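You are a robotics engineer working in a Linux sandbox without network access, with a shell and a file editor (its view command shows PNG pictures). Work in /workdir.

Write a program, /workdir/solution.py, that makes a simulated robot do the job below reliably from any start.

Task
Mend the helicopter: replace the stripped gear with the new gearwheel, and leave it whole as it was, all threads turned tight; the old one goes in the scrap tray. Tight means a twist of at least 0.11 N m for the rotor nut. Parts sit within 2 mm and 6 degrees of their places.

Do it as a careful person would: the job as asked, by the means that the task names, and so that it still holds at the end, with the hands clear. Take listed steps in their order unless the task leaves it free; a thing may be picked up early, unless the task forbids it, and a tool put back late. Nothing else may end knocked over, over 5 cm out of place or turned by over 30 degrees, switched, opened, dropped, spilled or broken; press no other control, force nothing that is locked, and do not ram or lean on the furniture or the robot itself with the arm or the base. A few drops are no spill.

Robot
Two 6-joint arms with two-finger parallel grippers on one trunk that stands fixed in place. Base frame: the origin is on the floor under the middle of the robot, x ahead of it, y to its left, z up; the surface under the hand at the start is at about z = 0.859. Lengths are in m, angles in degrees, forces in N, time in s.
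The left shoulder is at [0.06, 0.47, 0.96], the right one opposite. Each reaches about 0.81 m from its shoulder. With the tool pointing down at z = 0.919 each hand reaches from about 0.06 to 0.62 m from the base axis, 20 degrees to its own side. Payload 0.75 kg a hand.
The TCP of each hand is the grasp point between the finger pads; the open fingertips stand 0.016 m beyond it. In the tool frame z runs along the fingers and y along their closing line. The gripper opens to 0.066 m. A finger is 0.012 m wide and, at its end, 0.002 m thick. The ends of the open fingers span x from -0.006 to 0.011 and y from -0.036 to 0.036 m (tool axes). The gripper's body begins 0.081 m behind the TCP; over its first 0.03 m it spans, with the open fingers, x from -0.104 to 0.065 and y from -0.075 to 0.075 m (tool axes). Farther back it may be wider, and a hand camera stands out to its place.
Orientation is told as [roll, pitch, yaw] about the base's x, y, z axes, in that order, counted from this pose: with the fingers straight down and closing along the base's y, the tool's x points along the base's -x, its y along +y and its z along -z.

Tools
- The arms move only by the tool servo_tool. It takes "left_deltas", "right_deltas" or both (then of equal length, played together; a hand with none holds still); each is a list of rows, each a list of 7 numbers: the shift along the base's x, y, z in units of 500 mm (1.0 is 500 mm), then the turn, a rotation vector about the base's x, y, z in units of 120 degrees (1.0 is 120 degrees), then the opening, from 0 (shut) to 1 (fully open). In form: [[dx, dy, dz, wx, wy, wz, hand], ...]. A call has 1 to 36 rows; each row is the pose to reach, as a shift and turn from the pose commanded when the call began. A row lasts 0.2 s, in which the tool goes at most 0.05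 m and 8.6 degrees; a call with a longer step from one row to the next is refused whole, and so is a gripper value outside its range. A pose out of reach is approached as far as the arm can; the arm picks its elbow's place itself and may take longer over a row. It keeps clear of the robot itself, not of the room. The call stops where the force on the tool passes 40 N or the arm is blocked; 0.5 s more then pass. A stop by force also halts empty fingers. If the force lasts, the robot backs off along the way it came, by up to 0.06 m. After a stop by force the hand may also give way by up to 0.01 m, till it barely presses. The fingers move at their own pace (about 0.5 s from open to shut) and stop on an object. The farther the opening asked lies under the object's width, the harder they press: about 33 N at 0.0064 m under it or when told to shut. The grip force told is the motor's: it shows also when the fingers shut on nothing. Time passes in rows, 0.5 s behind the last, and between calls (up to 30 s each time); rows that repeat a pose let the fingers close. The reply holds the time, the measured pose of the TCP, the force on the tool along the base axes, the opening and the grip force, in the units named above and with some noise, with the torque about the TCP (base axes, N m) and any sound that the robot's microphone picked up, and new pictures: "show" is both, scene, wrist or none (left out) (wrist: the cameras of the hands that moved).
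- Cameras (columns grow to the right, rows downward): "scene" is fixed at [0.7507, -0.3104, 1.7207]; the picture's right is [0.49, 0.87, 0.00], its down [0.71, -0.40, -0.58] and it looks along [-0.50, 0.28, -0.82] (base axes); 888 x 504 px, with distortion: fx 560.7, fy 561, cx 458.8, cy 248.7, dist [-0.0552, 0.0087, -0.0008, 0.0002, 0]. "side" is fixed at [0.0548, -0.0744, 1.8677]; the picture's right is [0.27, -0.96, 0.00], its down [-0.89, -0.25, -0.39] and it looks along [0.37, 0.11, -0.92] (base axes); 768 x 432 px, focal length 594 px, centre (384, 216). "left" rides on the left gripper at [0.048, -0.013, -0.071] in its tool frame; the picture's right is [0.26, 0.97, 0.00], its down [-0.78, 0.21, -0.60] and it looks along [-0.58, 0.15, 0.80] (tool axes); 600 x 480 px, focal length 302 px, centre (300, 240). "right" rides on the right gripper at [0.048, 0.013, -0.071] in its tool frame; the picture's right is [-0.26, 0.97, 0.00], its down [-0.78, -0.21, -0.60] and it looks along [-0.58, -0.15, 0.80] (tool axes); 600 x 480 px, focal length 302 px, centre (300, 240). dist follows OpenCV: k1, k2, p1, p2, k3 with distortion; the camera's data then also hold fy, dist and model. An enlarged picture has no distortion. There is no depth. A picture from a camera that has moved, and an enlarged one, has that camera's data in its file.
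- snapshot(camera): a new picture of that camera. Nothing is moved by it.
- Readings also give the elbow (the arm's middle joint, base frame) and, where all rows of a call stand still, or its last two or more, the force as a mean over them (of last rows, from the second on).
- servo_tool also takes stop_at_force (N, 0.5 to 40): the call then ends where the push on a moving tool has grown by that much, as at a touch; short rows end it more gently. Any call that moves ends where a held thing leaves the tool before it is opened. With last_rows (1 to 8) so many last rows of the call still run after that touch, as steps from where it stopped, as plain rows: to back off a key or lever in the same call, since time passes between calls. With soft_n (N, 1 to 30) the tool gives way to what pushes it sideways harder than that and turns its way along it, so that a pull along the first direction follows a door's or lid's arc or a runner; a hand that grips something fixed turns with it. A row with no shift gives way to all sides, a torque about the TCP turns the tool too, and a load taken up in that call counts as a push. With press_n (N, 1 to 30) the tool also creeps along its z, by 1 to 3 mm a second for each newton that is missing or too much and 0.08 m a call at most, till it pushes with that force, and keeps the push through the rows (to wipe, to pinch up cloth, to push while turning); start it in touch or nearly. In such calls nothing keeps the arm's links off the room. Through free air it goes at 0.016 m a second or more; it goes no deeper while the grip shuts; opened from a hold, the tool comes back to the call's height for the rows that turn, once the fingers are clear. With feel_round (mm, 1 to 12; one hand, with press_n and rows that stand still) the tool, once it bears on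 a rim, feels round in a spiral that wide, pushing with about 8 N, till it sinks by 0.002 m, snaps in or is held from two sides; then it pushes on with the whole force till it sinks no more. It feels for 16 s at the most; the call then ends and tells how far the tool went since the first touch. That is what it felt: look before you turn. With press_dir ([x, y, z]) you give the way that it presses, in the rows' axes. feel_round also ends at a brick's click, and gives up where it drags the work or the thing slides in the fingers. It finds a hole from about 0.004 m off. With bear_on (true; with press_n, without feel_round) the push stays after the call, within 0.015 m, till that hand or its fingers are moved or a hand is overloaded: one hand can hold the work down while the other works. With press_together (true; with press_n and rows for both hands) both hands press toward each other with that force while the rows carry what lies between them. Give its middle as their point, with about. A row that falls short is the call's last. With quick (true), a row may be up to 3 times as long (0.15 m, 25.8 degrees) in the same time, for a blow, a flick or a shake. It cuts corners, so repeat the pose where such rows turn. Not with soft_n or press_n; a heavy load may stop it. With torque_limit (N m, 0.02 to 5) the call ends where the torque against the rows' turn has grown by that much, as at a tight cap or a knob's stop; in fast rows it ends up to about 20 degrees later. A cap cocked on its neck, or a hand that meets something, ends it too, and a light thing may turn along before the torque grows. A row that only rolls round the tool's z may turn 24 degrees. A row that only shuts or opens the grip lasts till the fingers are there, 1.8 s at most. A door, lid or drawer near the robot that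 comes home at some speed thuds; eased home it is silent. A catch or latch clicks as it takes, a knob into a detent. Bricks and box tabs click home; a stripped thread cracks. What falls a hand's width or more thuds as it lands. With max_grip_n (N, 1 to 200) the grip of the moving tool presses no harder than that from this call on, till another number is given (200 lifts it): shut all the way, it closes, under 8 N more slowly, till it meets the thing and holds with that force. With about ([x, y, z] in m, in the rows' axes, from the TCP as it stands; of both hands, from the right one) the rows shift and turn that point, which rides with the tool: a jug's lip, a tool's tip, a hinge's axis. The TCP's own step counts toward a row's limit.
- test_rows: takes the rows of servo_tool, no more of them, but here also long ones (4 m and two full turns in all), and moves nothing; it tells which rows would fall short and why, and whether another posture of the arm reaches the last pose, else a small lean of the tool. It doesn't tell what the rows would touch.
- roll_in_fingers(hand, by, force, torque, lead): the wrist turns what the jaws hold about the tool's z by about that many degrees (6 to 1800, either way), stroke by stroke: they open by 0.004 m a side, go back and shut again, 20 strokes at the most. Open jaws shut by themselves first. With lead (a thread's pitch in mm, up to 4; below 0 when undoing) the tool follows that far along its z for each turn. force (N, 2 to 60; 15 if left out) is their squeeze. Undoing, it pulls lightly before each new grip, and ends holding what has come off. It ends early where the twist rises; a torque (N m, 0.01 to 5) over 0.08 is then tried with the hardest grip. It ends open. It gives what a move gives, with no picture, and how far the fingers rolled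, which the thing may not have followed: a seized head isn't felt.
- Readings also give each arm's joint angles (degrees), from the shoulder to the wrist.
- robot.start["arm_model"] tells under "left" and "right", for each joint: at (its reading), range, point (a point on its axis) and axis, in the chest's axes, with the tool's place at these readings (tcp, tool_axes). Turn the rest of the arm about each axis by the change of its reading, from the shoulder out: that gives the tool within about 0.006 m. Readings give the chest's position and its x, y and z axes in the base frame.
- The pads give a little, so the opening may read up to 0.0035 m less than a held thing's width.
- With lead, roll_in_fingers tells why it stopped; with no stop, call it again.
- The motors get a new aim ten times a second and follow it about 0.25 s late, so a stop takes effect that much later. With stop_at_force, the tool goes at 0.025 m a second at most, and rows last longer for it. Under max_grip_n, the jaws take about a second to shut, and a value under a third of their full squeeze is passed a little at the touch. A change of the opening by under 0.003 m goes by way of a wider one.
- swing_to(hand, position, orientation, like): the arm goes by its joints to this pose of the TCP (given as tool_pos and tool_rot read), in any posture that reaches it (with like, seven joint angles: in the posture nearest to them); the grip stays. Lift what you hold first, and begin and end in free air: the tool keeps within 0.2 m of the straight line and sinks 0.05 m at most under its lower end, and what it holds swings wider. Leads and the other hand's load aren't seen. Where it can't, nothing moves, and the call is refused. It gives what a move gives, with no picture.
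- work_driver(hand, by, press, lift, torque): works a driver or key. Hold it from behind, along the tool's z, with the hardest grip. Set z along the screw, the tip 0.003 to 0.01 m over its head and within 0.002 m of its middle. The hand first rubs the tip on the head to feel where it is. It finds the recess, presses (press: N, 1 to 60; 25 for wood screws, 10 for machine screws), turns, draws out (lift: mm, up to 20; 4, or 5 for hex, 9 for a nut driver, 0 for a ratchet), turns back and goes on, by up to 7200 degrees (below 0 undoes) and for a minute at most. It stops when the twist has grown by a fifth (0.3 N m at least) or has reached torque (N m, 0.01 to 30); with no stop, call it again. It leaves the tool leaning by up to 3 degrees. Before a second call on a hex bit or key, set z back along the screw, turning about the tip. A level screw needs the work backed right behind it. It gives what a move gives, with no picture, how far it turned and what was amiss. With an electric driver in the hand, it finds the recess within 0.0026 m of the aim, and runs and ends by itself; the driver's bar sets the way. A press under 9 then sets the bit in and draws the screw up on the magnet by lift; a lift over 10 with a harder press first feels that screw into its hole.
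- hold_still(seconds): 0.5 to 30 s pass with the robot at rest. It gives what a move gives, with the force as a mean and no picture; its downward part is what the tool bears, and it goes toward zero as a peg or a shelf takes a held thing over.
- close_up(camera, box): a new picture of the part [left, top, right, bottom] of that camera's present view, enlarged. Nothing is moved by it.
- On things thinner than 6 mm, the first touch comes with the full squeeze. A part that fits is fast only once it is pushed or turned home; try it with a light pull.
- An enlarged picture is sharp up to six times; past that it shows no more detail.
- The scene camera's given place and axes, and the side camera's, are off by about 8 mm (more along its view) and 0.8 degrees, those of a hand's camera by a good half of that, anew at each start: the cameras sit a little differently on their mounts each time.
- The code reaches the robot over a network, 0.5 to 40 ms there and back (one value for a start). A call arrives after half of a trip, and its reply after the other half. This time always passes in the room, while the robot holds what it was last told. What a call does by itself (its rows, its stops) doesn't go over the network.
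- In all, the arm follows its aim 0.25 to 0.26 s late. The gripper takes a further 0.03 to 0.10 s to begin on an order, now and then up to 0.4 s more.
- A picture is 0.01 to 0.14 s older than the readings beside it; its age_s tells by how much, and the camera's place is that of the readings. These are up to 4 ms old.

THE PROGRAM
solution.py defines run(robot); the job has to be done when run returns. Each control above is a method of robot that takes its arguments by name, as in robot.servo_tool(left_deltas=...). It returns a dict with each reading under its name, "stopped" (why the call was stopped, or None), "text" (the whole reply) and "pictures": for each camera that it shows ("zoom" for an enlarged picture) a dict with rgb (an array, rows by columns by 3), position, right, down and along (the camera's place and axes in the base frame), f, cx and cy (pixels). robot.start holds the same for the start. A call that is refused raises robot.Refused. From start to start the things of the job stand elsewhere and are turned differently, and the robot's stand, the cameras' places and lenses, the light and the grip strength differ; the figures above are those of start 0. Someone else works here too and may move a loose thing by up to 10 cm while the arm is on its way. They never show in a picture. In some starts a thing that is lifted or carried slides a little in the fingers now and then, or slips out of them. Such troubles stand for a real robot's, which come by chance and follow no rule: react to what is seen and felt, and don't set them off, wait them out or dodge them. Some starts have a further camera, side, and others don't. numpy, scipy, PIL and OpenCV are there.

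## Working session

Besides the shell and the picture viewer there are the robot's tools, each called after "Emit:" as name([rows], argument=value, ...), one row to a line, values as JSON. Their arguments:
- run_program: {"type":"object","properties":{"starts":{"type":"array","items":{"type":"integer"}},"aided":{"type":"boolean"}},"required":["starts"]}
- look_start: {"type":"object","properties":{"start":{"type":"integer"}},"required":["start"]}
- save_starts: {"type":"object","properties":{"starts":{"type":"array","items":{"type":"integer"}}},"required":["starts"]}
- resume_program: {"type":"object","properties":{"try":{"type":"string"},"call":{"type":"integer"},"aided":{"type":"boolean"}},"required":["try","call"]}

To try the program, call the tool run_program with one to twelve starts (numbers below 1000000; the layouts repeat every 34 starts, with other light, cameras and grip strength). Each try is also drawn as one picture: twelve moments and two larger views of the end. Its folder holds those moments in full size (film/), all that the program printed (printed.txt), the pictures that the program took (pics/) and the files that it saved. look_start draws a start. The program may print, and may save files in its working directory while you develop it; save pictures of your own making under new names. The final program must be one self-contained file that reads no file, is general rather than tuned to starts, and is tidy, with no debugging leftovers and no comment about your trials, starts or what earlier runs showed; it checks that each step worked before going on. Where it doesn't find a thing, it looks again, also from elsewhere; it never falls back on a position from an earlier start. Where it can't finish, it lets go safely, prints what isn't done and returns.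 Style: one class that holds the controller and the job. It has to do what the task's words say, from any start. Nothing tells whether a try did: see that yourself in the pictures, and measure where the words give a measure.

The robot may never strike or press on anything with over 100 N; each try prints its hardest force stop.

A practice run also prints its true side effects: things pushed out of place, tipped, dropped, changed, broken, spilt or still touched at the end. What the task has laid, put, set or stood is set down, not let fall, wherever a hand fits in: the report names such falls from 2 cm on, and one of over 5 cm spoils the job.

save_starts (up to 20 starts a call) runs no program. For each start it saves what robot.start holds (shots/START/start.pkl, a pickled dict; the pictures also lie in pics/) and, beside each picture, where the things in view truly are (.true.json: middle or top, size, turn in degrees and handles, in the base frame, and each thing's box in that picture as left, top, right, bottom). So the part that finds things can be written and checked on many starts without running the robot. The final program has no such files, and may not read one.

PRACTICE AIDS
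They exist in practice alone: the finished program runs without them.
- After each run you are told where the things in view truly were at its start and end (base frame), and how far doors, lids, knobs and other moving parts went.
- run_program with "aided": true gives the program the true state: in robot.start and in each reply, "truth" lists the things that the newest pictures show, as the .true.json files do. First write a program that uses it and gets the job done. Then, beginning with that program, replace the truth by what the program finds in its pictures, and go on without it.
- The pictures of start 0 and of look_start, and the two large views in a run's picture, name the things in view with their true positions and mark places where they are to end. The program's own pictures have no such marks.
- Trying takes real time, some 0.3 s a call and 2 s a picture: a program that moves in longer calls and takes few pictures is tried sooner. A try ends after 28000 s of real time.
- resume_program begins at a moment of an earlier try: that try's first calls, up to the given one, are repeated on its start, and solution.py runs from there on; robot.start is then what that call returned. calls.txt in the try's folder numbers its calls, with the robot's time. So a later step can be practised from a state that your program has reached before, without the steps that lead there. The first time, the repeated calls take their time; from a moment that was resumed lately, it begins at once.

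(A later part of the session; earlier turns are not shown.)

Emit:
run_program(starts=[202,203,204,205,206,207,208,209,210,211,212,213])

```text
start 202: the program ran to its end; ended at 1173 s after 660 calls; force stops 0; side effects: none; picture: runs/027_start202/film.png
truly, at the start (base frame, m): gearwheel middle [0.404, 0.316, 0.876], turned 99.0 degrees; bearing bridge middle [0.448, 0.12, 0.945], turned -90.0 degrees; swashplate middle [0.448, 0.12, 0.961], turned -90.0 degrees; rotor head middle [0.448, 0.12, 0.985], turned -90.0 degrees; rotor nut middle [0.448, 0.12, 1.006], turned -90.0 degrees; stripped gear middle [0.448, 0.12, 0.928], turned -90.0 degrees; scrap tray top [0.413, -0.265, 0.872], turned -90.0 degrees; model helicopter middle [0.448, 0.042, 0.938], turned -90.0 degrees; scrap tray middle [0.413, -0.265, 0.881], turned -90.0 degrees; nut driver middle [0.605, 0.27, 0.877], turned 180.0 degrees
truly, at the end (base frame, m): gearwheel middle [0.441, 0.123, 0.928], turned 86.0 degrees; bearing bridge middle [0.441, 0.123, 0.945], turned -93.0 degrees; swashplate middle [0.441, 0.123, 0.961], turned -94.0 degrees; rotor head middle [0.441, 0.123, 0.985], turned -94.0 degrees; rotor nut middle [0.441, 0.123, 1.006], turned 116.0 degrees; stripped gear middle [0.417, -0.263, 0.88], turned -150.0 degrees; scrap tray top [0.413, -0.265, 0.872], turned -90.0 degrees; white battery plug middle [0.607, 0.56, 0.872], turned 179.0 degrees; white battery minus lead middle [0.609, 0.633, 0.872]; white battery plus lead middle [0.616, 0.633, 0.872]; scrap tray middle [0.413, -0.265, 0.881], turned -90.0 degrees; flight battery middle [0.608, 0.729, 0.883], turned -91.0 degrees
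truly, parts that move: pitch stick turns from 0 (shut) to 27 (open) degrees: -0 at the start, -0 to -0 on the way, -0 at the end; roll gimbal turns from 0 (shut) to 25 (open) degrees: 0 at the start, 0 to 0 on the way, 0 at the end; tape measure hook slides from 0 (shut) to 50 (open) mm: -0 at the start, -0 to -0 on the way, -0 at the end; rear left motor turns from 0 (shut) to 360 (open) degrees: -0 at the start, -0 to -0 on the way, -0 at the end; throttle stick turns from -27 (shut) to 27 (open) degrees: -27 at the start, -27 to -27 on the way, -27 at the end; soldering station switch turns from -12 (shut) to 12 (open) degrees: -12 at the start, -12 to -12 on the way, -12 at the end; temperature dial turns from 0 (shut) to 240 (open) degrees: 0 at the start, 0 to 0 on the way, 0 at the end; transmitter power switch turns from -12 (shut) to 12 (open) degrees: -12 at the start, -12 to -12 on the way, -12 at the end
The nut is tight at about 0.19 N m.
The helicopter is mended.

start 203: the program ran to its end; ended at 1163 s after 642 calls; force stops 0; side effects: none; picture: runs/027_start203/film.png
truly, at the start (base frame, m): gearwheel middle [0.424, 0.419, 0.876], turned -55.0 degrees; bearing bridge middle [0.398, 0.17, 0.945], turned -90.0 degrees; swashplate middle [0.398, 0.17, 0.961], turned -90.0 degrees; rotor head middle [0.398, 0.17, 0.985], turned -90.0 degrees; rotor nut middle [0.398, 0.17, 1.006], turned -90.0 degrees; stripped gear middle [0.398, 0.17, 0.928], turned -90.0 degrees; scrap tray top [0.363, -0.215, 0.872], turned -90.0 degrees; model helicopter middle [0.398, 0.092, 0.938], turned -90.0 degrees; scrap tray middle [0.363, -0.215, 0.881], turned -90.0 degrees; nut driver middle [0.555, 0.32, 0.877], turned 180.0 degrees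; speed controller board middle [0.59, 0.19, 0.882], turned -90.0 degrees; flight battery middle [0.615, 0.391, 0.883], turned 91.0 degrees
truly, at the end (base frame, m): gearwheel middle [0.393, 0.172, 0.928], turned -92.0 degrees; bearing bridge middle [0.394, 0.171, 0.945], turned -93.0 degrees; swashplate middle [0.394, 0.171, 0.961], turned -94.0 degrees; rotor head middle [0.394, 0.171, 0.985], turned -93.0 degrees; rotor nut middle [0.393, 0.171, 1.006], turned 115.0 degrees; stripped gear middle [0.364, -0.216, 0.88], turned -148.0 degrees; scrap tray top [0.363, -0.215, 0.872], turned -90.0 degrees; white battery plug middle [0.557, 0.61, 0.872], turned 179.0 degrees; white battery minus lead middle [0.559, 0.683, 0.872]; white battery plus lead middle [0.566, 0.683, 0.872]; blue battery plug middle [0.61, 0.56, 0.872], turned 1.0 degrees; blue battery plus lead middle [0.603, 0.487, 0.872]; flight battery middle [0.558, 0.779, 0.883], turned -91.0 degrees; blue battery minus lead middle [0.611, 0.487, 0.872]; orange battery plug middle [0.631, 0.65, 0.872], turned -178.0 degrees; nut driver middle [0.555, 0.32, 0.877], turned 180.0 degrees
truly, parts that move: pitch stick turns from 0 (shut) to 27 (open) degrees: -0 at the start, -0 to -0 on the way, -0 at the end; tape measure hook slides from 0 (shut) to 50 (open) mm: -0 at the start, -0 to -0 on the way, -0 at the end; throttle stick turns from -27 (shut) to 27 (open) degrees: -27 at the start, -27 to -27 on the way, -27 at the end; temperature dial turns from 0 (shut) to 240 (open) degrees: 0 at the start, 0 to 0 on the way, 0 at the end; transmitter power switch turns from -12 (shut) to 12 (open) degrees: -12 at the start, -12 to -12 on the way, -12 at the end; yaw gimbal turns from 0 (shut) to 25 (open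) degrees: 0 at the start, 0 to 0 on the way, 0 at the end; roll gimbal turns from 0 (shut) to 25 (open) degrees: 0 at the start, 0 to 0 on the way, 0 at the end; fume fan switch turns from -12 (shut) to 12 (open) degrees: -12 at the start, -12 to -12 on the way, -12 at the end
Trying again: the swashplate was not where it had been.
The nut is tight at about 0.21 N m.
The helicopter is mended.

start 204: the program ran to its end; ended at 1389 s after 767 calls; force stops 0; side effects: none; picture: runs/027_start204/film.png
truly, at the start (base frame, m): gearwheel middle [0.348, 0.279, 0.876], turned -93.0 degrees; bearing bridge middle [0.448, 0.12, 0.945], turned -90.0 degrees; swashplate middle [0.448, 0.12, 0.961], turned -90.0 degrees; rotor head middle [0.448, 0.12, 0.985], turned -90.0 degrees; rotor nut middle [0.448, 0.12, 1.006], turned -90.0 degrees; stripped gear middle [0.448, 0.12, 0.928], turned -90.0 degrees; scrap tray top [0.413, -0.265, 0.872], turned -90.0 degrees; model helicopter middle [0.448, 0.042, 0.938], turned -90.0 degrees; scrap tray middle [0.413, -0.265, 0.881], turned -90.0 degrees; nut driver middle [0.605, 0.27, 0.877], turned 180.0 degrees
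truly, at the end (base frame, m): gearwheel middle [0.438, 0.125, 0.928], turned -92.0 degrees; bearing bridge middle [0.438, 0.125, 0.945], turned -93.0 degrees; swashplate middle [0.438, 0.125, 0.961], turned -93.0 degrees; rotor head middle [0.438, 0.125, 0.985], turned -93.0 degrees; rotor nut middle [0.437, 0.125, 1.006], turned 41.0 degrees; stripped gear middle [0.413, -0.274, 0.88], turned -151.0 degrees; scrap tray top [0.413, -0.265, 0.872], turned -90.0 degrees; white battery plug middle [0.607, 0.56, 0.872], turned 179.0 degrees; white battery minus lead middle [0.609, 0.633, 0.872]; scrap tray middle [0.413, -0.265, 0.881], turned -90.0 degrees
truly, parts that move: pitch stick turns from 0 (shut) to 27 (open) degrees: -0 at the start, -0 to -0 on the way, -0 at the end; tape measure hook slides from 0 (shut) to 50 (open) mm: -0 at the start, -0 to -0 on the way, -0 at the end; rear left motor turns from 0 (shut) to 360 (open) degrees: -0 at the start, -0 to -0 on the way, -0 at the end; temperature dial turns from 0 (shut) to 240 (open) degrees: 0 at the start, 0 to 0 on the way, 0 at the end; throttle stick turns from -27 (shut) to 27 (open) degrees: -27 at the start, -27 to -27 on the way, -27 at the end; transmitter power switch turns from -12 (shut) to 12 (open) degrees: -12 at the start, -12 to -12 on the way, -12 at the end; yaw gimbal turns from 0 (shut) to 25 (open) degrees: 0 at the start, 0 to 0 on the way, 0 at the end; charge current dial turns from 0 (shut) to 240 (open) degrees: 0 at the start, 0 to 0 on the way, 0 at the end
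Trying again: the left hand does not get to its place.
Trying again: the swashplate slipped out of the fingers.
The nut is tight at about 0.24 N m.
The helicopter is mended.

start 205: the program ran to its end; ended at 1435 s after 709 calls; force stops 0; side effects: none; picture: runs/027_start205/film.png
truly, at the start (base frame, m): gearwheel middle [0.45, 0.387, 0.876], turned -20.0 degrees; bearing bridge middle [0.398, 0.12, 0.945], turned -90.0 degrees; swashplate middle [0.398, 0.12, 0.961], turned -90.0 degrees; rotor head middle [0.398, 0.12, 0.985], turned -90.0 degrees; rotor nut middle [0.398, 0.12, 1.006], turned -90.0 degrees; stripped gear middle [0.398, 0.12, 0.928], turned -90.0 degrees; scrap tray top [0.363, -0.265, 0.872], turned -90.0 degrees; model helicopter middle [0.398, 0.042, 0.938], turned -90.0 degrees; scrap tray middle [0.363, -0.265, 0.881], turned -90.0 degrees; nut driver middle [0.555, 0.27, 0.877], turned 180.0 degrees; speed controller board middle [0.59, 0.14, 0.882], turned -90.0 degrees; flight battery middle [0.615, 0.341, 0.883], turned 91.0 degrees
truly, at the end (base frame, m): gearwheel middle [0.388, 0.124, 0.928], turned -89.0 degrees; bearing bridge middle [0.388, 0.124, 0.945], turned -90.0 degrees; swashplate middle [0.388, 0.124, 0.961], turned 126.0 degrees; rotor head middle [0.387, 0.124, 0.985], turned 142.0 degrees; rotor nut middle [0.388, 0.124, 1.006], turned 142.0 degrees; stripped gear middle [0.363, -0.267, 0.88], turned -122.0 degrees; scrap tray top [0.363, -0.265, 0.872], turned -90.0 degrees; white battery plug middle [0.557, 0.56, 0.872], turned 179.0 degrees; white battery minus lead middle [0.559, 0.633, 0.872]; white battery plus lead middle [0.566, 0.633, 0.872]; flight battery middle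 [0.558, 0.729, 0.883], turned -91.0 degrees; scrap tray middle [0.363, -0.265, 0.881], turned -90.0 degrees; blue battery plug middle [0.61, 0.51, 0.872], turned 1.0 degrees; orange battery plug middle [0.631, 0.6, 0.872], turned -178.0 degrees; blue battery plus lead middle [0.603, 0.437, 0.872]; orange battery minus lead middle [0.629, 0.673, 0.872]
truly, parts that move: pitch stick turns from 0 (shut) to 27 (open) degrees: -0 at the start, -0 to -0 on the way, -0 at the end; roll gimbal turns from 0 (shut) to 25 (open) degrees: 0 at the start, 0 to 0 on the way, 0 at the end; tape measure hook slides from 0 (shut) to 50 (open) mm: -0 at the start, -0 to -0 on the way, -0 at the end; rear left motor turns from 0 (shut) to 360 (open) degrees: -0 at the start, -0 to -0 on the way, -0 at the end; throttle stick turns from -27 (shut) to 27 (open) degrees: -27 at the start, -27 to -27 on the way, -27 at the end; temperature dial turns from 0 (shut) to 240 (open) degrees: 0 at the start, 0 to 0 on the way, 0 at the end; soldering station switch turns from -12 (shut) to 12 (open) degrees: -12 at the start, -12 to -12 on the way, -12 at the end; fume fan switch turns from -12 (shut) to 12 (open) degrees: -12 at the start, -12 to -12 on the way, -12 at the end
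Trying again: the nut slipped out of the fingers.
Stopped: the nut does not take the thread. Not done: start the nut; tighten the nut; see that all parts sit right.

start 206: the program ran to its end; ended at 1359 s after 745 calls; force stops 0; side effects: heli body was pushed out of place; picture: runs/027_start206/film.png
truly, at the start (base frame, m): gearwheel middle [0.278, 0.238, 0.876], turned 64.0 degrees; bearing bridge middle [0.398, 0.07, 0.945], turned -90.0 degrees; swashplate middle [0.398, 0.07, 0.961], turned -90.0 degrees; rotor head middle [0.398, 0.07, 0.985], turned -90.0 degrees; rotor nut middle [0.398, 0.07, 1.006], turned -90.0 degrees; stripped gear middle [0.398, 0.07, 0.928], turned -90.0 degrees; scrap tray top [0.363, -0.315, 0.872], turned -90.0 degrees; model helicopter middle [0.398, -0.008, 0.938], turned -90.0 degrees; scrap tray middle [0.363, -0.315, 0.881], turned -90.0 degrees; nut driver middle [0.555, 0.22, 0.877], turned 180.0 degrees; brass wool ball middle [0.57, -0.09, 0.888], turned -90.0 degrees; speed controller board middle [0.59, 0.09, 0.882], turned -90.0 degrees; flight battery middle [0.615, 0.291, 0.883], turned 91.0 degrees
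truly, at the end (base frame, m): gearwheel middle [0.396, 0.07, 0.928], turned 77.0 degrees; bearing bridge middle [0.396, 0.07, 0.945], turned -44.0 degrees; swashplate middle [0.396, 0.07, 0.961], turned -44.0 degrees; rotor head middle [0.396, 0.07, 0.985], turned -45.0 degrees; rotor nut middle [0.396, 0.07, 1.006], turned -79.0 degrees; stripped gear middle [0.368, -0.32, 0.88], turned -89.0 degrees; scrap tray top [0.363, -0.315, 0.872], turned -90.0 degrees; white battery minus lead middle [0.559, 0.583, 0.872]; scrap tray middle [0.363, -0.315, 0.881], turned -90.0 degrees; white battery plug middle [0.557, 0.51, 0.872], turned 179.0 degrees; white battery plus lead middle [0.566, 0.583, 0.872]; flight battery middle [0.558, 0.679, 0.883], turned -91.0 degrees; orange battery minus lead middle [0.629, 0.623, 0.872]; orange battery plug middle [0.631, 0.55, 0.872], turned -178.0 degrees; blue battery plug middle [0.61, 0.46, 0.872], turned 1.0 degrees; tape measure middle [0.504, 0.854, 0.881], turned -114.0 degrees
truly, parts that move: pitch stick turns from 0 (shut) to 27 (open) degrees: -0 at the start, -0 to -0 on the way, -0 at the end; roll gimbal turns from 0 (shut) to 25 (open) degrees: 0 at the start, 0 to 0 on the way, 0 at the end; tape measure hook slides from 0 (shut) to 50 (open) mm: -0 at the start, -0 to -0 on the way, -0 at the end; rear left motor turns from 0 (shut) to 360 (open) degrees: -0 at the start, -0 to -0 on the way, -0 at the end; temperature dial turns from 0 (shut) to 240 (open) degrees: 0 at the start, 0 to 0 on the way, 0 at the end; soldering station switch turns from -12 (shut) to 12 (open) degrees: -12 at the start, -12 to -12 on the way, -12 at the end; throttle stick turns from -27 (shut) to 27 (open) degrees: -27 at the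 start, -27 to -27 on the way, -27 at the end; yaw gimbal turns from 0 (shut) to 25 (open) degrees: 0 at the start, 0 to 0 on the way, 0 at the end
Trying again: the left arm stopped: stopped in row 7 (left hand): the held thing left the tool; the commanded pose is now the measured one.
Trying again: the helicopter was not where it had been.
Trying again: the helicopter does not show under the nut.
Trying again: the left arm stopped: stopped in row 1 (left hand): the held thing left the tool; the commanded pose is now the measured one.
The nut is tight at about 0.19 N m.
The helicopter is mended.

start 207: the program ran to its end; ended at 1165 s after 652 calls; force stops 0; side effects: none; picture: runs/027_start207/film.png
truly, at the start (base frame, m): gearwheel middle [0.318, 0.236, 0.876], turned 133.0 degrees; bearing bridge middle [0.448, 0.12, 0.945], turned -90.0 degrees; swashplate middle [0.448, 0.12, 0.961], turned -90.0 degrees; rotor head middle [0.448, 0.12, 0.985], turned -90.0 degrees; rotor nut middle [0.448, 0.12, 1.006], turned -90.0 degrees; stripped gear middle [0.448, 0.12, 0.928], turned -90.0 degrees; scrap tray top [0.413, -0.265, 0.872], turned -90.0 degrees; model helicopter middle [0.448, 0.042, 0.938], turned -90.0 degrees; scrap tray middle [0.413, -0.265, 0.881], turned -90.0 degrees; brass wool ball middle [0.62, -0.04, 0.888], turned -90.0 degrees; nut driver middle [0.605, 0.27, 0.877], turned 180.0 degrees
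truly, at the end (base frame, m): gearwheel middle [0.433, 0.122, 0.928], turned 142.0 degrees; bearing bridge middle [0.433, 0.122, 0.945], turned -98.0 degrees; swashplate middle [0.433, 0.122, 0.961], turned -98.0 degrees; rotor head middle [0.433, 0.122, 0.985], turned -98.0 degrees; rotor nut middle [0.433, 0.122, 1.006], turned 136.0 degrees; stripped gear middle [0.416, -0.265, 0.88], turned -151.0 degrees; scrap tray top [0.413, -0.265, 0.872], turned -90.0 degrees; scrap tray middle [0.413, -0.265, 0.881], turned -90.0 degrees
truly, parts that move: pitch stick turns from 0 (shut) to 27 (open) degrees: -0 at the start, -0 to -0 on the way, -0 at the end; soldering station switch turns from -12 (shut) to 12 (open) degrees: -12 at the start, -12 to -12 on the way, -12 at the end; temperature dial turns from 0 (shut) to 240 (open) degrees: 0 at the start, 0 to 0 on the way, 0 at the end; tape measure hook slides from 0 (shut) to 50 (open) mm: -0 at the start, -0 to -0 on the way, -0 at the end; rear left motor turns from 0 (shut) to 360 (open) degrees: -0 at the start, -0 to -0 on the way, -0 at the end; throttle stick turns from -27 (shut) to 27 (open) degrees: -27 at the start, -27 to -27 on the way, -27 at the end; transmitter power switch turns from -12 (shut) to 12 (open) degrees: -12 at the start, -12 to -12 on the way, -12 at the end; roll gimbal turns from 0 (shut) to 25 (open) degrees: 0 at the start, 0 to 0 on the way, 0 at the end
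The nut is tight at about 0.19 N m.
The helicopter is mended.

start 208: the program ran to its end; ended at 692 s after 346 calls; force stops 0; side effects: heli bridge on the floor; picture: runs/027_start208/film.png
truly, at the start (base frame, m): gearwheel middle [0.36, 0.47, 0.876], turned 41.0 degrees; bearing bridge middle [0.448, 0.27, 0.945], turned -90.0 degrees; swashplate middle [0.448, 0.27, 0.961], turned -90.0 degrees; rotor head middle [0.448, 0.27, 0.985], turned -90.0 degrees; rotor nut middle [0.448, 0.27, 1.006], turned -90.0 degrees; stripped gear middle [0.448, 0.27, 0.928], turned -90.0 degrees; scrap tray top [0.413, -0.115, 0.872], turned -90.0 degrees; model helicopter middle [0.448, 0.192, 0.938], turned -90.0 degrees
truly, at the end (base frame, m): gearwheel middle [0.444, 0.265, 0.928], turned 28.0 degrees; bearing bridge middle [0.182, 0.294, 0.007], turned 132.0 degrees; swashplate middle [0.495, 0.471, 0.877], turned -2.0 degrees; rotor head middle [0.443, 0.615, 0.883], turned 88.0 degrees; rotor nut middle [0.541, 0.505, 0.874], turned -7.0 degrees; stripped gear middle [0.414, -0.113, 0.88], turned -29.0 degrees; scrap tray top [0.413, -0.115, 0.872], turned -90.0 degrees; model helicopter middle [0.441, 0.188, 0.938], turned -92.0 degrees; nut driver middle [0.605, 0.42, 0.877], turned 180.0 degrees; white battery plug middle [0.607, 0.71, 0.872], turned 179.0 degrees; blue battery plus lead middle [0.653, 0.587, 0.872]
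truly, parts that move: pitch stick turns from 0 (shut) to 27 (open) degrees: -0 at the start, -0 to -0 on the way, -0 at the end; tape measure hook slides from 0 (shut) to 50 (open) mm: -0 at the start, -0 to -0 on the way, -0 at the end; temperature dial turns from 0 (shut) to 240 (open) degrees: 0 at the start, 0 to 0 on the way, 0 at the end; throttle stick turns from -27 (shut) to 27 (open) degrees: -27 at the start, -27 to -27 on the way, -27 at the end; roll gimbal turns from 0 (shut) to 25 (open) degrees: 0 at the start, 0 to 0 on the way, 0 at the end; transmitter power switch turns from -12 (shut) to 12 (open) degrees: -12 at the start, -12 to -12 on the way, -12 at the end; yaw gimbal turns from 0 (shut) to 25 (open) degrees: 0 at the start, 0 to 0 on the way, 0 at the end; fume fan switch turns from -12 (shut) to 12 (open) degrees: -12 at the start, -12 to -12 on the way, -12 at the end
Trying again: the bridge slipped out of the fingers.
Stopped: the bridge is out of reach. Not done: mount the bridge; mount the swashplate; mount the rotor head; start the nut; tighten the nut; see that all parts sit right.

start 209: the program ran to its end; ended at 1140 s after 550 calls; force stops 0; side effects: none; picture: runs/027_start209/film.png
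truly, at the start (base frame, m): gearwheel middle [0.441, 0.499, 0.876], turned -55.0 degrees; bearing bridge middle [0.448, 0.27, 0.945], turned -90.0 degrees; swashplate middle [0.448, 0.27, 0.961], turned -90.0 degrees; rotor head middle [0.448, 0.27, 0.985], turned -90.0 degrees; rotor nut middle [0.448, 0.27, 1.006], turned -90.0 degrees; stripped gear middle [0.448, 0.27, 0.928], turned -90.0 degrees; scrap tray top [0.413, -0.115, 0.872], turned -90.0 degrees; model helicopter middle [0.448, 0.192, 0.938], turned -90.0 degrees
truly, at the end (base frame, m): gearwheel middle [0.446, 0.266, 0.928], turned -94.0 degrees; bearing bridge middle [0.446, 0.267, 0.945], turned -93.0 degrees; swashplate middle [0.446, 0.267, 0.961], turned -93.0 degrees; rotor head middle [0.446, 0.267, 0.985], turned -149.0 degrees; rotor nut middle [0.592, 0.331, 0.874], turned -12.0 degrees; stripped gear middle [0.414, -0.114, 0.88], turned -120.0 degrees; scrap tray top [0.413, -0.115, 0.872], turned -90.0 degrees; model helicopter middle [0.442, 0.189, 0.938], turned -93.0 degrees; white battery plug middle [0.607, 0.71, 0.872], turned 179.0 degrees; nut driver middle [0.605, 0.42, 0.877], turned 180.0 degrees; blue battery plus lead middle [0.653, 0.587, 0.872]
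truly, parts that move: temperature dial turns from 0 (shut) to 240 (open) degrees: 0 at the start, 0 to 0 on the way, 0 at the end; pitch stick turns from 0 (shut) to 27 (open) degrees: -0 at the start, -0 to -0 on the way, -0 at the end; tape measure hook slides from 0 (shut) to 50 (open) mm: -0 at the start, -0 to -0 on the way, -0 at the end; throttle stick turns from -27 (shut) to 27 (open) degrees: -27 at the start, -27 to -27 on the way, -27 at the end; roll gimbal turns from 0 (shut) to 25 (open) degrees: 0 at the start, 0 to 0 on the way, 0 at the end; transmitter power switch turns from -12 (shut) to 12 (open) degrees: -12 at the start, -12 to -12 on the way, -12 at the end; fume fan switch turns from -12 (shut) to 12 (open) degrees: -12 at the start, -12 to -12 on the way, -12 at the end; fan rotor turns from 0 (shut) to 360 (open) degrees: 0 at the start, 0 to 0 on the way, 0 at the end
Trying again: the helicopter does not show under the nut.
Trying again: the helicopter was not where it had been.
Stopped: the nut is nowhere to be seen. Not done: start the nut; tighten the nut; see that all parts sit right.

start 210: the program ran to its end; ended at 1169 s after 666 calls; force stops 0; side effects: none; picture: runs/027_start210/film.png
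truly, at the start (base frame, m): gearwheel middle [0.282, 0.431, 0.876], turned 80.0 degrees; bearing bridge middle [0.398, 0.22, 0.945], turned -90.0 degrees; swashplate middle [0.398, 0.22, 0.961], turned -90.0 degrees; rotor head middle [0.398, 0.22, 0.985], turned -90.0 degrees; rotor nut middle [0.398, 0.22, 1.006], turned -90.0 degrees; stripped gear middle [0.398, 0.22, 0.928], turned -90.0 degrees; scrap tray top [0.363, -0.165, 0.872], turned -90.0 degrees; model helicopter middle [0.398, 0.142, 0.938], turned -90.0 degrees; nut driver middle [0.555, 0.37, 0.877], turned 180.0 degrees; speed controller board middle [0.59, 0.24, 0.882], turned -90.0 degrees; flight battery middle [0.615, 0.441, 0.883], turned 91.0 degrees; scrap tray middle [0.363, -0.165, 0.881], turned -90.0 degrees; blue battery plus lead middle [0.603, 0.537, 0.872]
truly, at the end (base frame, m): gearwheel middle [0.388, 0.222, 0.928], turned 29.0 degrees; bearing bridge middle [0.388, 0.222, 0.945], turned -95.0 degrees; swashplate middle [0.388, 0.223, 0.961], turned -95.0 degrees; rotor head middle [0.388, 0.223, 0.985], turned -95.0 degrees; rotor nut middle [0.388, 0.222, 1.006], turned 110.0 degrees; stripped gear middle [0.36, -0.164, 0.88], turned -32.0 degrees; scrap tray top [0.363, -0.165, 0.872], turned -90.0 degrees; white battery plug middle [0.557, 0.66, 0.872], turned 179.0 degrees; white battery minus lead middle [0.559, 0.733, 0.872]; blue battery plus lead middle [0.603, 0.537, 0.872]; white battery plus lead middle [0.566, 0.733, 0.872]; nut driver middle [0.555, 0.37, 0.877], turned 180.0 degrees; blue battery plug middle [0.61, 0.61, 0.872], turned 1.0 degrees; blue battery minus lead middle [0.611, 0.537, 0.872]; flight battery middle [0.615, 0.441, 0.883], turned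 91.0 degrees; model helicopter middle [0.381, 0.145, 0.938], turned -95.0 degrees
truly, parts that move: pitch stick turns from 0 (shut) to 27 (open) degrees: -0 at the start, -0 to -0 on the way, -0 at the end; throttle stick turns from -27 (shut) to 27 (open) degrees: -27 at the start, -27 to -27 on the way, -27 at the end; tape measure hook slides from 0 (shut) to 50 (open) mm: -0 at the start, -0 to -0 on the way, -0 at the end; temperature dial turns from 0 (shut) to 240 (open) degrees: 0 at the start, 0 to 0 on the way, 0 at the end; transmitter power switch turns from -12 (shut) to 12 (open) degrees: -12 at the start, -12 to -12 on the way, -12 at the end; roll gimbal turns from 0 (shut) to 25 (open) degrees: 0 at the start, 0 to 0 on the way, 0 at the end; soldering station switch turns from -12 (shut) to 12 (open) degrees: -12 at the start, -12 to -12 on the way, -12 at the end; fume fan switch turns from -12 (shut) to 12 (open) degrees: -12 at the start, -12 to -12 on the way, -12 at the end
The nut is tight at about 0.20 N m.
The helicopter is mended.

start 211: the program ran to its end; ended at 1165 s after 655 calls; force stops 0; side effects: none; picture: runs/027_start211/film.png
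truly, at the start (base frame, m): gearwheel middle [0.333, 0.234, 0.876], turned 158.0 degrees; bearing bridge middle [0.448, 0.12, 0.945], turned -90.0 degrees; swashplate middle [0.448, 0.12, 0.961], turned -90.0 degrees; rotor head middle [0.448, 0.12, 0.985], turned -90.0 degrees; rotor nut middle [0.448, 0.12, 1.006], turned -90.0 degrees; stripped gear middle [0.448, 0.12, 0.928], turned -90.0 degrees; scrap tray top [0.413, -0.265, 0.872], turned -90.0 degrees; model helicopter middle [0.448, 0.042, 0.938], turned -90.0 degrees; scrap tray middle [0.413, -0.265, 0.881], turned -90.0 degrees; brass wool ball middle [0.62, -0.04, 0.888], turned -90.0 degrees; nut driver middle [0.605, 0.27, 0.877], turned 180.0 degrees
truly, at the end (base frame, m): gearwheel middle [0.438, 0.128, 0.928], turned 150.0 degrees; bearing bridge middle [0.439, 0.128, 0.945], turned -90.0 degrees; swashplate middle [0.439, 0.128, 0.961], turned -90.0 degrees; rotor head middle [0.439, 0.128, 0.985], turned -91.0 degrees; rotor nut middle [0.439, 0.128, 1.006], turned 111.0 degrees; stripped gear middle [0.413, -0.266, 0.88], turned -151.0 degrees; scrap tray top [0.413, -0.265, 0.872], turned -90.0 degrees; white battery plug middle [0.607, 0.56, 0.872], turned 179.0 degrees; white battery minus lead middle [0.609, 0.633, 0.872]; white battery plus lead middle [0.616, 0.633, 0.872]; scrap tray middle [0.413, -0.265, 0.881], turned -90.0 degrees; flight battery middle [0.608, 0.729, 0.883], turned -91.0 degrees
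truly, parts that move: pitch stick turns from 0 (shut) to 27 (open) degrees: -0 at the start, -0 to -0 on the way, -0 at the end; roll gimbal turns from 0 (shut) to 25 (open) degrees: 0 at the start, 0 to 0 on the way, 0 at the end; tape measure hook slides from 0 (shut) to 50 (open) mm: -0 at the start, -0 to -0 on the way, -0 at the end; rear left motor turns from 0 (shut) to 360 (open) degrees: -0 at the start, -0 to -0 on the way, -0 at the end; temperature dial turns from 0 (shut) to 240 (open) degrees: 0 at the start, 0 to 0 on the way, 0 at the end; throttle stick turns from -27 (shut) to 27 (open) degrees: -27 at the start, -27 to -27 on the way, -27 at the end; transmitter power switch turns from -12 (shut) to 12 (open) degrees: -12 at the start, -12 to -12 on the way, -12 at the end; yaw gimbal turns from 0 (shut) to 25 (open) degrees: 0 at the start, 0 to 0 on the way, 0 at the end
The nut is tight at about 0.21 N m.
The helicopter is mended.

start 212: the program ran to its end; ended at 689 s after 352 calls; force stops 0; side effects: none; picture: runs/027_start212/film.png
truly, at the start (base frame, m): gearwheel middle [0.371, 0.293, 0.876], turned -142.0 degrees; bearing bridge middle [0.398, 0.07, 0.945], turned -90.0 degrees; swashplate middle [0.398, 0.07, 0.961], turned -90.0 degrees; rotor head middle [0.398, 0.07, 0.985], turned -90.0 degrees; rotor nut middle [0.398, 0.07, 1.006], turned -90.0 degrees; stripped gear middle [0.398, 0.07, 0.928], turned -90.0 degrees; scrap tray top [0.363, -0.315, 0.872], turned -90.0 degrees; model helicopter middle [0.398, -0.008, 0.938], turned -90.0 degrees; scrap tray middle [0.363, -0.315, 0.881], turned -90.0 degrees; nut driver middle [0.555, 0.22, 0.877], turned 180.0 degrees; speed controller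 board middle [0.59, 0.09, 0.882], turned -90.0 degrees; flight battery middle [0.615, 0.291, 0.883], turned 91.0 degrees
truly, at the end (base frame, m): gearwheel middle [0.397, 0.076, 0.928], turned -151.0 degrees; bearing bridge middle [0.567, 0.4, 0.875], turned -86.0 degrees; swashplate middle [0.33, 0.215, 0.877], turned -1.0 degrees; rotor head middle [0.425, 0.522, 0.883], turned 89.0 degrees; rotor nut middle [0.491, 0.304, 0.874], turned 31.0 degrees; stripped gear middle [0.366, -0.314, 0.88], turned -120.0 degrees; scrap tray top [0.363, -0.315, 0.872], turned -90.0 degrees; white battery minus lead middle [0.559, 0.583, 0.872]; flight battery middle [0.558, 0.679, 0.883], turned -91.0 degrees; white battery plus lead middle [0.566, 0.583, 0.872]; white battery plug middle [0.557, 0.51, 0.872], turned 179.0 degrees; scrap tray middle [0.363, -0.315, 0.881], turned -90.0 degrees; tape measure hook middle [0.517, 0.834, 0.881], slid to -0.0 (shut 0.0, open 0.05); tape measure middle [0.504, 0.854, 0.881], turned -114.0 degrees; orange battery minus lead middle [0.629, 0.623, 0.872]; orange battery plug middle [0.631, 0.55, 0.872], turned -178.0 degrees
truly, parts that move: tape measure hook slides from 0 (shut) to 50 (open) mm: -0 at the start, -0 to -0 on the way, -0 at the end; pitch stick turns from 0 (shut) to 27 (open) degrees: -0 at the start, -0 to -0 on the way, -0 at the end; roll gimbal turns from 0 (shut) to 25 (open) degrees: 0 at the start, 0 to 0 on the way, 0 at the end; rear left motor turns from 0 (shut) to 360 (open) degrees: -0 at the start, -0 to -0 on the way, -0 at the end; soldering station switch turns from -12 (shut) to 12 (open) degrees: -12 at the start, -12 to -12 on the way, -12 at the end; temperature dial turns from 0 (shut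) to 240 (open) degrees: 0 at the start, 0 to 0 on the way, 0 at the end; throttle stick turns from -27 (shut) to 27 (open) degrees: -27 at the start, -27 to -27 on the way, -27 at the end; transmitter power switch turns from -12 (shut) to 12 (open) degrees: -12 at the start, -12 to -12 on the way, -12 at the end
Trying again: the bridge was not where it had been.
Stopped: the bridge is out of reach. Not done: mount the bridge; mount the swashplate; mount the rotor head; start the nut; tighten the nut; see that all parts sit right.

start 213: the program ran to its end; ended at 1174 s after 646 calls; force stops 0; side effects: none; picture: runs/027_start213/film.png
truly, at the start (base frame, m): gearwheel middle [0.431, 0.344, 0.876], turned 110.0 degrees; bearing bridge middle [0.398, 0.07, 0.945], turned -90.0 degrees; swashplate middle [0.398, 0.07, 0.961], turned -90.0 degrees; rotor head middle [0.398, 0.07, 0.985], turned -90.0 degrees; rotor nut middle [0.398, 0.07, 1.006], turned -90.0 degrees; stripped gear middle [0.398, 0.07, 0.928], turned -90.0 degrees; scrap tray top [0.363, -0.315, 0.872], turned -90.0 degrees; model helicopter middle [0.398, -0.008, 0.938], turned -90.0 degrees; scrap tray middle [0.363, -0.315, 0.881], turned -90.0 degrees; nut driver middle [0.555, 0.22, 0.877], turned 180.0 degrees; brass wool ball middle [0.57, -0.09, 0.888], turned -90.0 degrees; speed controller board middle [0.59, 0.09, 0.882], turned -90.0 degrees; flight battery middle [0.615, 0.291, 0.883], turned 91.0 degrees; blue battery plus lead middle [0.603, 0.387, 0.872]
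truly, at the end (base frame, m): gearwheel middle [0.39, 0.07, 0.928], turned 88.0 degrees; bearing bridge middle [0.39, 0.07, 0.945], turned -92.0 degrees; swashplate middle [0.39, 0.071, 0.961], turned -93.0 degrees; rotor head middle [0.39, 0.071, 0.985], turned -93.0 degrees; rotor nut middle [0.39, 0.071, 1.006], turned 90.0 degrees; stripped gear middle [0.369, -0.32, 0.88], turned -152.0 degrees; scrap tray top [0.363, -0.315, 0.872], turned -90.0 degrees; white battery minus lead middle [0.559, 0.583, 0.872]; white battery plug middle [0.557, 0.51, 0.872], turned 179.0 degrees; white battery plus lead middle [0.566, 0.583, 0.872]; flight battery middle [0.558, 0.679, 0.883], turned -91.0 degrees; scrap tray middle [0.363, -0.315, 0.881], turned -90.0 degrees; blue battery plug middle [0.61, 0.46, 0.872], turned 1.0 degrees; orange battery minus lead middle [0.629, 0.623, 0.872]; orange battery plug middle [0.631, 0.55, 0.872], turned -178.0 degrees; orange battery plus lead middle [0.636, 0.623, 0.872]
truly, parts that move: pitch stick turns from 0 (shut) to 27 (open) degrees: -0 at the start, -0 to -0 on the way, -0 at the end; roll gimbal turns from 0 (shut) to 25 (open) degrees: 0 at the start, 0 to 0 on the way, 0 at the end; tape measure hook slides from 0 (shut) to 50 (open) mm: -0 at the start, -0 to -0 on the way, -0 at the end; drone battery socket turns from 0 (shut) to 25 (open) degrees: -0 at the start, -0 to -0 on the way, -0 at the end; rear left motor turns from 0 (shut) to 360 (open) degrees: -0 at the start, -0 to -0 on the way, -0 at the end; throttle stick turns from -27 (shut) to 27 (open) degrees: -27 at the start, -27 to -27 on the way, -27 at the end; temperature dial turns from 0 (shut) to 240 (open) degrees: 0 at the start, 0 to 0 on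 the way, 0 at the end; transmitter power switch turns from -12 (shut) to 12 (open) degrees: -12 at the start, -12 to -12 on the way, -12 at the end
The nut is tight at about 0.19 N m.
The helicopter is mended.
```

```bash
cd /workdir; cat src/a_geometry.py src/b_shapes.py src/c_models.py
```

```text
"""Replace the stripped main gear of a model helicopter.

Lengths are in mm and angles in radians, except where a name says degrees.
"""
from types import SimpleNamespace

import cv2
import numpy as np
from numpy.linalg import inv, norm, solve
from scipy.spatial import ConvexHull
from scipy.spatial.transform import Rotation


# ---------------------------------------------------------------- poses

DOWN = np.diag([-1.0, 1.0, -1.0])


def unit(v):
    return v / np.maximum(norm(v, axis=-1, keepdims=True), 1e-12)


def turn(vector):
    return cv2.Rodrigues(np.array(vector, float))[0]


def frame(place=(0, 0, 0), axes=np.eye(3)):
    pose = np.eye(4)
    pose[:3, :3], pose[:3, 3] = axes, place
    return pose


def upright(place=(0, 0, 0), degrees=0.0):
    return frame(place, turn([0, 0, np.radians(degrees)]))


def pointing_down(place, degrees=0.0, lean=0.0):
    """A tool pose; lean tips the fingers the way that the hand camera looks."""
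    return upright(place, degrees) @ frame(axes=turn([0, -np.radians(lean), 0]) @ DOWN)


def carry(pose, points):
    return np.asarray(points, float) @ pose[:3, :3].T + pose[:3, 3]


def twist(step):
    return frame(step[:3], turn(step[3:]))


def gap(goal, pose):
    """Shift and rotation vector, along the base axes, from pose to goal."""
    rotation = Rotation.from_matrix(goal[:3, :3] @ pose[:3, :3].T)
    return np.r_[goal[:3, 3] - pose[:3, 3], rotation.as_rotvec()]


def moved(pose, step):
    return frame(pose[:3, 3] + step[:3], turn(step[3:]) @ pose[:3, :3])


def raised(pose, height):
    return frame((0, 0, height)) @ pose


def adjoint(pose):
    axes = pose[:3, :3]
    return np.block([[axes, np.cross(pose[:3, 3], axes.T).T], [np.zeros((3, 3)), axes]])


def polar(radius, degrees):
    return carry(upright(degrees=degrees), (radius, 0, 0))


def heading(pose):
    return np.degrees(np.arctan2(-pose[0, 1], pose[1, 1]))


def tilt(pose):
    return np.degrees(np.arccos(np.clip(pose[2, 2], -1, 1)))


def wrap(degrees, period=360.0):
    return (degrees + period / 2) % period - period / 2


def spread(mm, degrees):
    return np.r_[np.broadcast_to(mm, 3), np.radians(np.broadcast_to(degrees, 3))]


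# ---------------------------------------------------------------- arms

JOINTS = [0, 1, 3, 4, 5, 6]
STIFFNESS = np.array([43.0, 265.0, 227.0, 10.0, 37.0, 10.4])  # N m a radian


def make_arm(start, side):
    model = start["arm_model"][side]
    chest = frame(np.array(start["chest position"]) * 1e3, np.array(start["chest axes"]).T)
    axes = Rotation.from_matrix(np.array(model["tool_axes"]).T).as_matrix()
    points = carry(chest, np.array(model["point"])[JOINTS] * 1e3)
    home = chest @ frame(np.array(model["tcp"]) * 1e3, axes)
    shoulder, elbow, wrist = points[[1, 2, 4]]
    return SimpleNamespace(
        at=np.radians(model["at"])[JOINTS], points=points, home=home,
        axes=unit(np.array(model["axis"])[JOINTS] @ chest[:3, :3].T),
        shoulder=shoulder, span=0.989 * (norm(elbow - shoulder) + norm(wrist - elbow)),
        hand=norm(home[:3, 3] - wrist), joints=None, aim=None, width=None, opening=1.0,
        offset=np.zeros(6), trim=np.zeros(6), way=np.zeros(6), astray=False)


def forward(arm, joints):
    """The tool's pose, and each joint's screw about the base origin."""
    pose, axes, points = np.eye(4), [], []
    for axis, point, angle in zip(arm.axes, arm.points, joints - arm.at):
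        axes.append(pose[:3, :3] @ axis)
        points.append(carry(pose, point))
        rotation = turn(axis * angle)
        pose = pose @ frame(point - rotation @ point, rotation)
    return pose @ arm.home, np.hstack([np.cross(points, axes), axes]).T


def backward(arm, goal, joints):
    """The joint angles, near the given ones, that come closest to the goal."""
    scale = np.array([1, 1, 1, 200, 200, 200.0])
    for _ in range(40):
        pose, screws = forward(arm, joints)
        error = gap(goal, pose) * scale
        if np.abs(error).max() < 0.005:
            break
        slope = adjoint(frame(-pose[:3, 3])) @ screws * scale[:, None]
        step = solve(slope.T @ slope + 4 * np.eye(6), slope.T @ error)
        joints = joints + step * min(1, 0.3 / np.abs(step).max())
        joints[2] = max(joints[2], np.radians(8))
    return joints


def aim_for(arm, joints):
    """The pose to command so that, for all their sag and friction, the joints read these angles."""
    wrist = carry(forward(arm, joints)[0], (0, 0, -arm.hand))
    lever = norm((wrist - arm.shoulder)[:2]) / 400
    sag = np.radians([0.04, 1.25 * lever - 0.36, 0.6, 0, 0, 0]) + arm.trim
    friction = np.radians([0.22, 0.12 + 0.55 * lever, 0.5, 0.18, 0.2, 0.38])
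    return forward(arm, joints - sag + friction * arm.way)[0]


def azimuth(arm, place):
    x, y = place[:2] - arm.shoulder[:2]
    return np.degrees(np.arctan2(y, x))


def wrist_roll(arm, pose):
    """Degrees by which a tool pose is turned out of the arm's own plane."""
    return wrap(heading(pose) - azimuth(arm, pose[:3, 3]))


def headroom(arm, pose):
    """How far the tool could rise from a pose before the arm is stretched out."""
    wrist = carry(pose, (0, 0, -arm.hand)) - arm.shoulder
    return np.sqrt(max(arm.span ** 2 - wrist[:2] @ wrist[:2], 0)) - wrist[2]

# ---------------------------------------------------------------- shapes

def piece(points=(), along=(0, 0, 1), bulge=0.0, solids=()):
    """Samples of visible edges, and the convex solids that hide what lies behind them.

    A sample with a bulge lies on the axis of a round rod and stands for its outline.
    """
    points = np.array(points, float).reshape(-1, 3)
    return SimpleNamespace(
        points=points, along=unit(np.broadcast_to(np.array(along, float), points.shape)),
        bulge=np.broadcast_to(bulge, len(points)), solids=list(solids))


def join(*pieces):
    return piece(np.vstack([p.points for p in pieces]), np.vstack([p.along for p in pieces]),
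                 np.concatenate([p.bulge for p in pieces]), sum((p.solids for p in pieces), []))


def line(a, b, count, bulge=0.0):
    a, b = np.array(a, float), np.array(b, float)
    return piece(a + (np.arange(count)[:, None] + 0.5) / count * (b - a), b - a, bulge)


def path(corners, count):
    return join(*(line(a, b, count) for a, b in zip(corners, corners[1:])))


def rod(a, b, radius, count):
    return join(line(a, b, count, radius), line(a, b, count, -radius))


def ring(z, radius, count, x=0.0, y=0.0):
    angle = (np.arange(count) + 0.5) * 2 * np.pi / count
    c, s = np.cos(angle), np.sin(angle)
    return piece(np.c_[x + radius * c, y + radius * s, z + 0 * c], np.c_[-s, c, 0 * c])


def ball(centre, radius):
    return join(*(rod(centre - way, centre + way, radius, 1) for way in ring(0, 0.1, 10).points[:5]))


def solid(corners):
    corners = np.array(corners, float)
    faces = ConvexHull(corners).equations
    faces = faces[np.unique(faces.round(4), axis=0, return_index=True)[1]]
    return piece(solids=[SimpleNamespace(corners=corners, faces=faces)])


def box(xs, ys, zs):
    return solid([(x, y, z) for x in xs for y in ys for z in zs])


def drum(low, high, radius, x=0.0, y=0.0):
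    return solid(np.vstack([ring(z, radius, 16, x, y).points for z in (low, high)]))


def disc(low, high, radius, count):
    return join(ring(low, radius, count), ring(high, radius, count), drum(low, high, radius))


def bulk(shape):
    """Points that together span the shape."""
    return np.vstack([shape.points] + [body.corners for body in shape.solids])


def outline(shape, eye):
    sight = eye - shape.points
    sight -= shape.along * (sight * shape.along).sum(1, keepdims=True)
    near = np.clip(np.abs(shape.bulge) / np.maximum(norm(sight, axis=1), 1e-6), 0, 1)
    sight = unit(sight)
    aside = np.cross(shape.along, sight) * (shape.bulge * np.sqrt(1 - near ** 2))[:, None]
    return shape.points + aside + sight * (np.abs(shape.bulge) * near)[:, None]


def hidden(shape, points, eye, skin):
    """Which points lie behind the shape's solids, shrunk by skin."""
    result = np.zeros(len(points), bool)
    for faces in (body.faces for body in shape.solids):
        slope = (eye - points) @ faces[:, :3].T
        slope[np.abs(slope) < 1e-9] = 1e-9
        cross = -(points @ faces[:, :3].T + faces[:, 3] + skin) / slope
        enter = np.where(slope < 0, cross, 0).max(1, initial=0)
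        result |= enter < np.where(slope > 0, cross, 1).min(1, initial=1)
    return result


MAST_TOP, PIN_TOP, THREAD_TOP, THREAD_FOOT, TRAY_FLOOR = 141.0, 80.0, 137.5, 132.0, 4.0


def finger_shape(side):
    """One finger in the tool's axes, its pad at y = 0."""
    far, near, back = (-1.14, 0, 16), (8.7, 0, 16), (8.7, side * 1.7, 16)
    far_root, back_root = (-15.1, side * 3.8, -24), (16.8, side * 19.2, -24)
    return join(
        line(far, near, 6), line(far, far_root, 14), line(back, back_root, 14),
        solid([far, near, back, (-1.14, side * 1.7, 16), far_root, back_root,
               (16.8, side * 3.8, -24), (-15.1, side * 19.2, -24)]),
        solid([(x, side * y, -24) for x in (-15.1, 16.8) for y in (3.8, 19.2)]
              + [(x, side * y, -60) for x in (-20, 22) for y in (4, 34)]))


def body_shape():
    """The airframe: the origin is on the bench under the mast, the nose along +y."""
    canopy = [(0, 62, 64), (10, 62, 61), (18, 62, 53), (20, 62, 43), (10, 62, 25), (0, 80, 64),
              (12, 80, 60), (22, 80, 43), (10, 80, 22), (12, 115, 38), (0, 131, 33)]
    flank = [(62, 21), (62, 52), (-64, 52), (-64, 36), (-40, 21)]
    pieces = [
        rod((0, -70, 42.2), (0, -240, 42.2), 4.1, 16), box((-16, 4), (-280, -235), (15, 90)),
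        rod((0, 0, 54), (0, 0, 131), 2.95, 12), ring(MAST_TOP, 2, 8), drum(52, MAST_TOP, 2.8),
        line((-13.8, -63.9, 52), (13.8, -63.9, 52), 5), ring(60, 4.2, 10, 0, 37),
        solid([(x, y, z) for x in (-14, 14) for y, z in flank]),
        solid([(s * x, y, z) for s in (1, -1) for x, y, z in canopy])]
    for s in (1, -1):
        pieces += [
            rod((s * 40, -55, 2.5), (s * 40, 68, 2.5), 2.5, 14),
            line((s * 13.8, -63.9, 52), (s * 13.8, 60, 52), 14),
            line((s * 13.8, -40, 20.7), (s * 13.8, 60, 20.7), 10),
            line((s * 13.8, -63.9, 36), (s * 13.8, -40, 20.7), 3),
            rod((0, s * 52, 54), (0, s * 52, 68), 4.5, 3), drum(52, 70, 4.5, 0, s * 52),
            ring(70, 4.5, 10, 0, s * 52), ring(PIN_TOP, 2.2, 6, 0, s * 52),
            path([(s * x, 62.5, z) for x, z in [(0, 64.4), (10.4, 61.4), (18.2, 52.8), (20.5, 43)]], 3),
            path([(s * x, 80, z) for x, z in [(0, 63.7), (10.9, 60.7), (19, 52)]], 3)]
        for y in (-32.3, 45.6):
            pieces += [rod((s * 17, y, 22.2), (s * 29, y, 19.9), 2, 2),
                       rod((s * 31, y, 19), (s * 38, y, 10.3), 2, 2)]
    return join(*pieces)


def gear_shape():
    holes = [ring(7.2, 4.45, 8, x, y) for x, y, _ in ring(0, 20.4, 6).points]
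    return join(ring(0, 31.7, 30), ring(7.2, 31.7, 30), drum(0, 7.2, 30.5),
                disc(7.2, 17, 9.9, 16), ring(17, 3.3, 8), *holes)


def bridge_shape():
    pieces = [box((-10, 10), (-58, 58), (0, 4.8)), disc(4.8, 14, 10, 16), ring(14, 3.35, 8)]
    for s in (1, -1):
        pieces += [line((s * 10, -54, z), (s * 10, 54, z), 14) for z in (0, 4.8)]
        pieces += [path([(x, s * y, 4.8) for x, y in [(-10, 56.2), (-6.2, 60.1), (6.2, 60.1), (10, 56.2)]], 2),
                   ring(4.8, 2.8, 6, 0, s * 52.1)]
    return join(*pieces)


def swashplate_shape():
    links = [join(ball(end, 2.2), rod(end * (0.81, 0.81, 1), end * (0.9, 0.9, 1), 1.0, 2))
             for end in ring(6.8, 20.9, 6).points[::2]]
    return join(disc(2.4, 10.8, 16.8, 24), ring(16, 13, 20), drum(12.5, 16, 13),
                ring(18, 8, 14), drum(16, 18, 8), ring(18, 3.35, 8), *links)


def head_shape():
    blade = [(6.5, 34), (-4, 34), (-15.5, 60), (-15.5, 168), (0, 176), (6.5, 172)]
    pieces = [rod((0, 0, 1), (0, 0, 16), 8.9, 4), disc(0, 30, 8.9, 16), ring(30, 3.35, 8)]
    for s in (1, -1):
        grip = [(4.7, 10), (4.7, 35.7), (-4.7, 35.7), (-4.7, 10)]
        paddle = [(53.9, 9.35), (77.8, 9.35), (77.8, -9.35), (53.9, -9.35), (53.9, 9.35)]
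        pieces += [
            path([(x, s * y, 26.1) for x, y in grip], 4), box((-4.7, 4.7), (s * 5, s * 35.7), (18, 26.1)),
            path([(s * x, y, 9.4) for x, y in paddle], 4), box((s * 54, s * 78), (-9.4, 9.4), (6.8, 9.4)),
            solid([(s * x, s * y, z) for z in (21, 23) for x, y in blade])]
        pieces += [line((x, s * 10, 18), (x, s * 34, 18), 4) for x in (4.7, -4.7)]
        pieces += [line((s * x, s * 62, 22.2), (s * x, s * 160, 22.2), 10) for x in (6.5, -15.45)]
        pieces += [line((s * 6.5, s * y, 23.2), (-s * 15.45, s * y, 23.2), 4) for y in (150.6, 160.8)]
    return join(*pieces)


def nut_shape():
    return join(disc(4.6, 13, 12.65, 24), ring(13, 3.4, 10), rod((0, 0, 5), (0, 0, 12), 12.65, 2))


def tray_shape():
    wall = join(line((55, -44, 26), (55, 44, 26), 10), line((52, -44, 26), (52, 44, 26), 10),
                line((55, -44, 0), (55, 44, 0), 6))
    quarters = [upright(degrees=degrees) for degrees in (0, 90, 180, 270)]
    corners = box((52, 55), (-52, 52), (0, 26)).solids[0].corners
    return join(*(join(piece(carry(q, wall.points), carry(q, wall.along)), solid(carry(q, corners)))
                  for q in quarters))


def hand_boxes(width):
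    """The gripper and its camera in the tool's axes: x from, x to, half breadth, lowest z."""
    return [(-4, 11, width / 2 + 4, 16), (-15, 17, width / 2 + 19, 0), (-20, 22, width / 2 + 34, -24),
            (-30, 30, 75, -76), (-104, 65, 50, -81), (25, 88, 42, -52)]


def thing(shape, colour, paint, period, **more):
    """paint: points that show the colour; period: degrees of turn after which it looks the same."""
    return SimpleNamespace(shape=shape, bulk=bulk(shape), colour=colour, paint=paint, period=period, **more)


# seat: the height of a part's foot on the mast; grip: that of the fingertips over its foot;
# across: its width there; square: the jaws must close along its x; leans: how the hand may lean.
THINGS = {
    "helicopter": thing(body_shape(), "yellow", line((-9, 71, 63), (9, 71, 63), 5).points, 360),
    "scrap tray": thing(tray_shape(), "red", ring(26, 25, 8).points, 90),
    "old gear": thing(gear_shape(), "yellow", ring(7.2, 13.5, 12).points, 60,
                      seat=52, grip=9.5, across=20, square=False, leans=(0, 10, 20, 30)),
    "new gear": thing(gear_shape(), "plain", ring(7.2, 13.5, 12).points, 60,
                      seat=52, grip=9.5, across=20, square=False, leans=(0, 10, 20, 30)),
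    "bridge": thing(bridge_shape(), "plain", line((0, -48, 5), (0, 48, 5), 8).points, 180,
                    seat=70, grip=3.0, across=20, square=True, leans=(0, 10, 20)),
    "swashplate": thing(swashplate_shape(), "blue", ring(10.8, 15.3, 12).points, 120,
                        seat=84, grip=3.5, across=33.6, square=True, leans=(0, 10, 20)),
    "rotor head": thing(head_shape(), "blue", [(0, y, 26.1) for y in (-25, -20, -15, 15, 20, 25)], 180,
                        seat=102, grip=14, across=18, square=True, leans=(0, 10)),
    "nut": thing(nut_shape(), "red", ring(13, 8, 8).points, 20,
                 seat=132, grip=2.5, across=25, square=False, leans=(0,)),
}
STACK = ("old gear", "bridge", "swashplate", "rotor head", "nut")
PARTS = ("new gear", *STACK)
SHAPES = {name: about.shape for name, about in THINGS.items()}
SHAPES.update({f"{side} finger {s}": finger_shape(s) for side in ("left", "right") for s in (1, -1)})
FINGERTIP = np.array([3.0, 0.0, 16.0])
```

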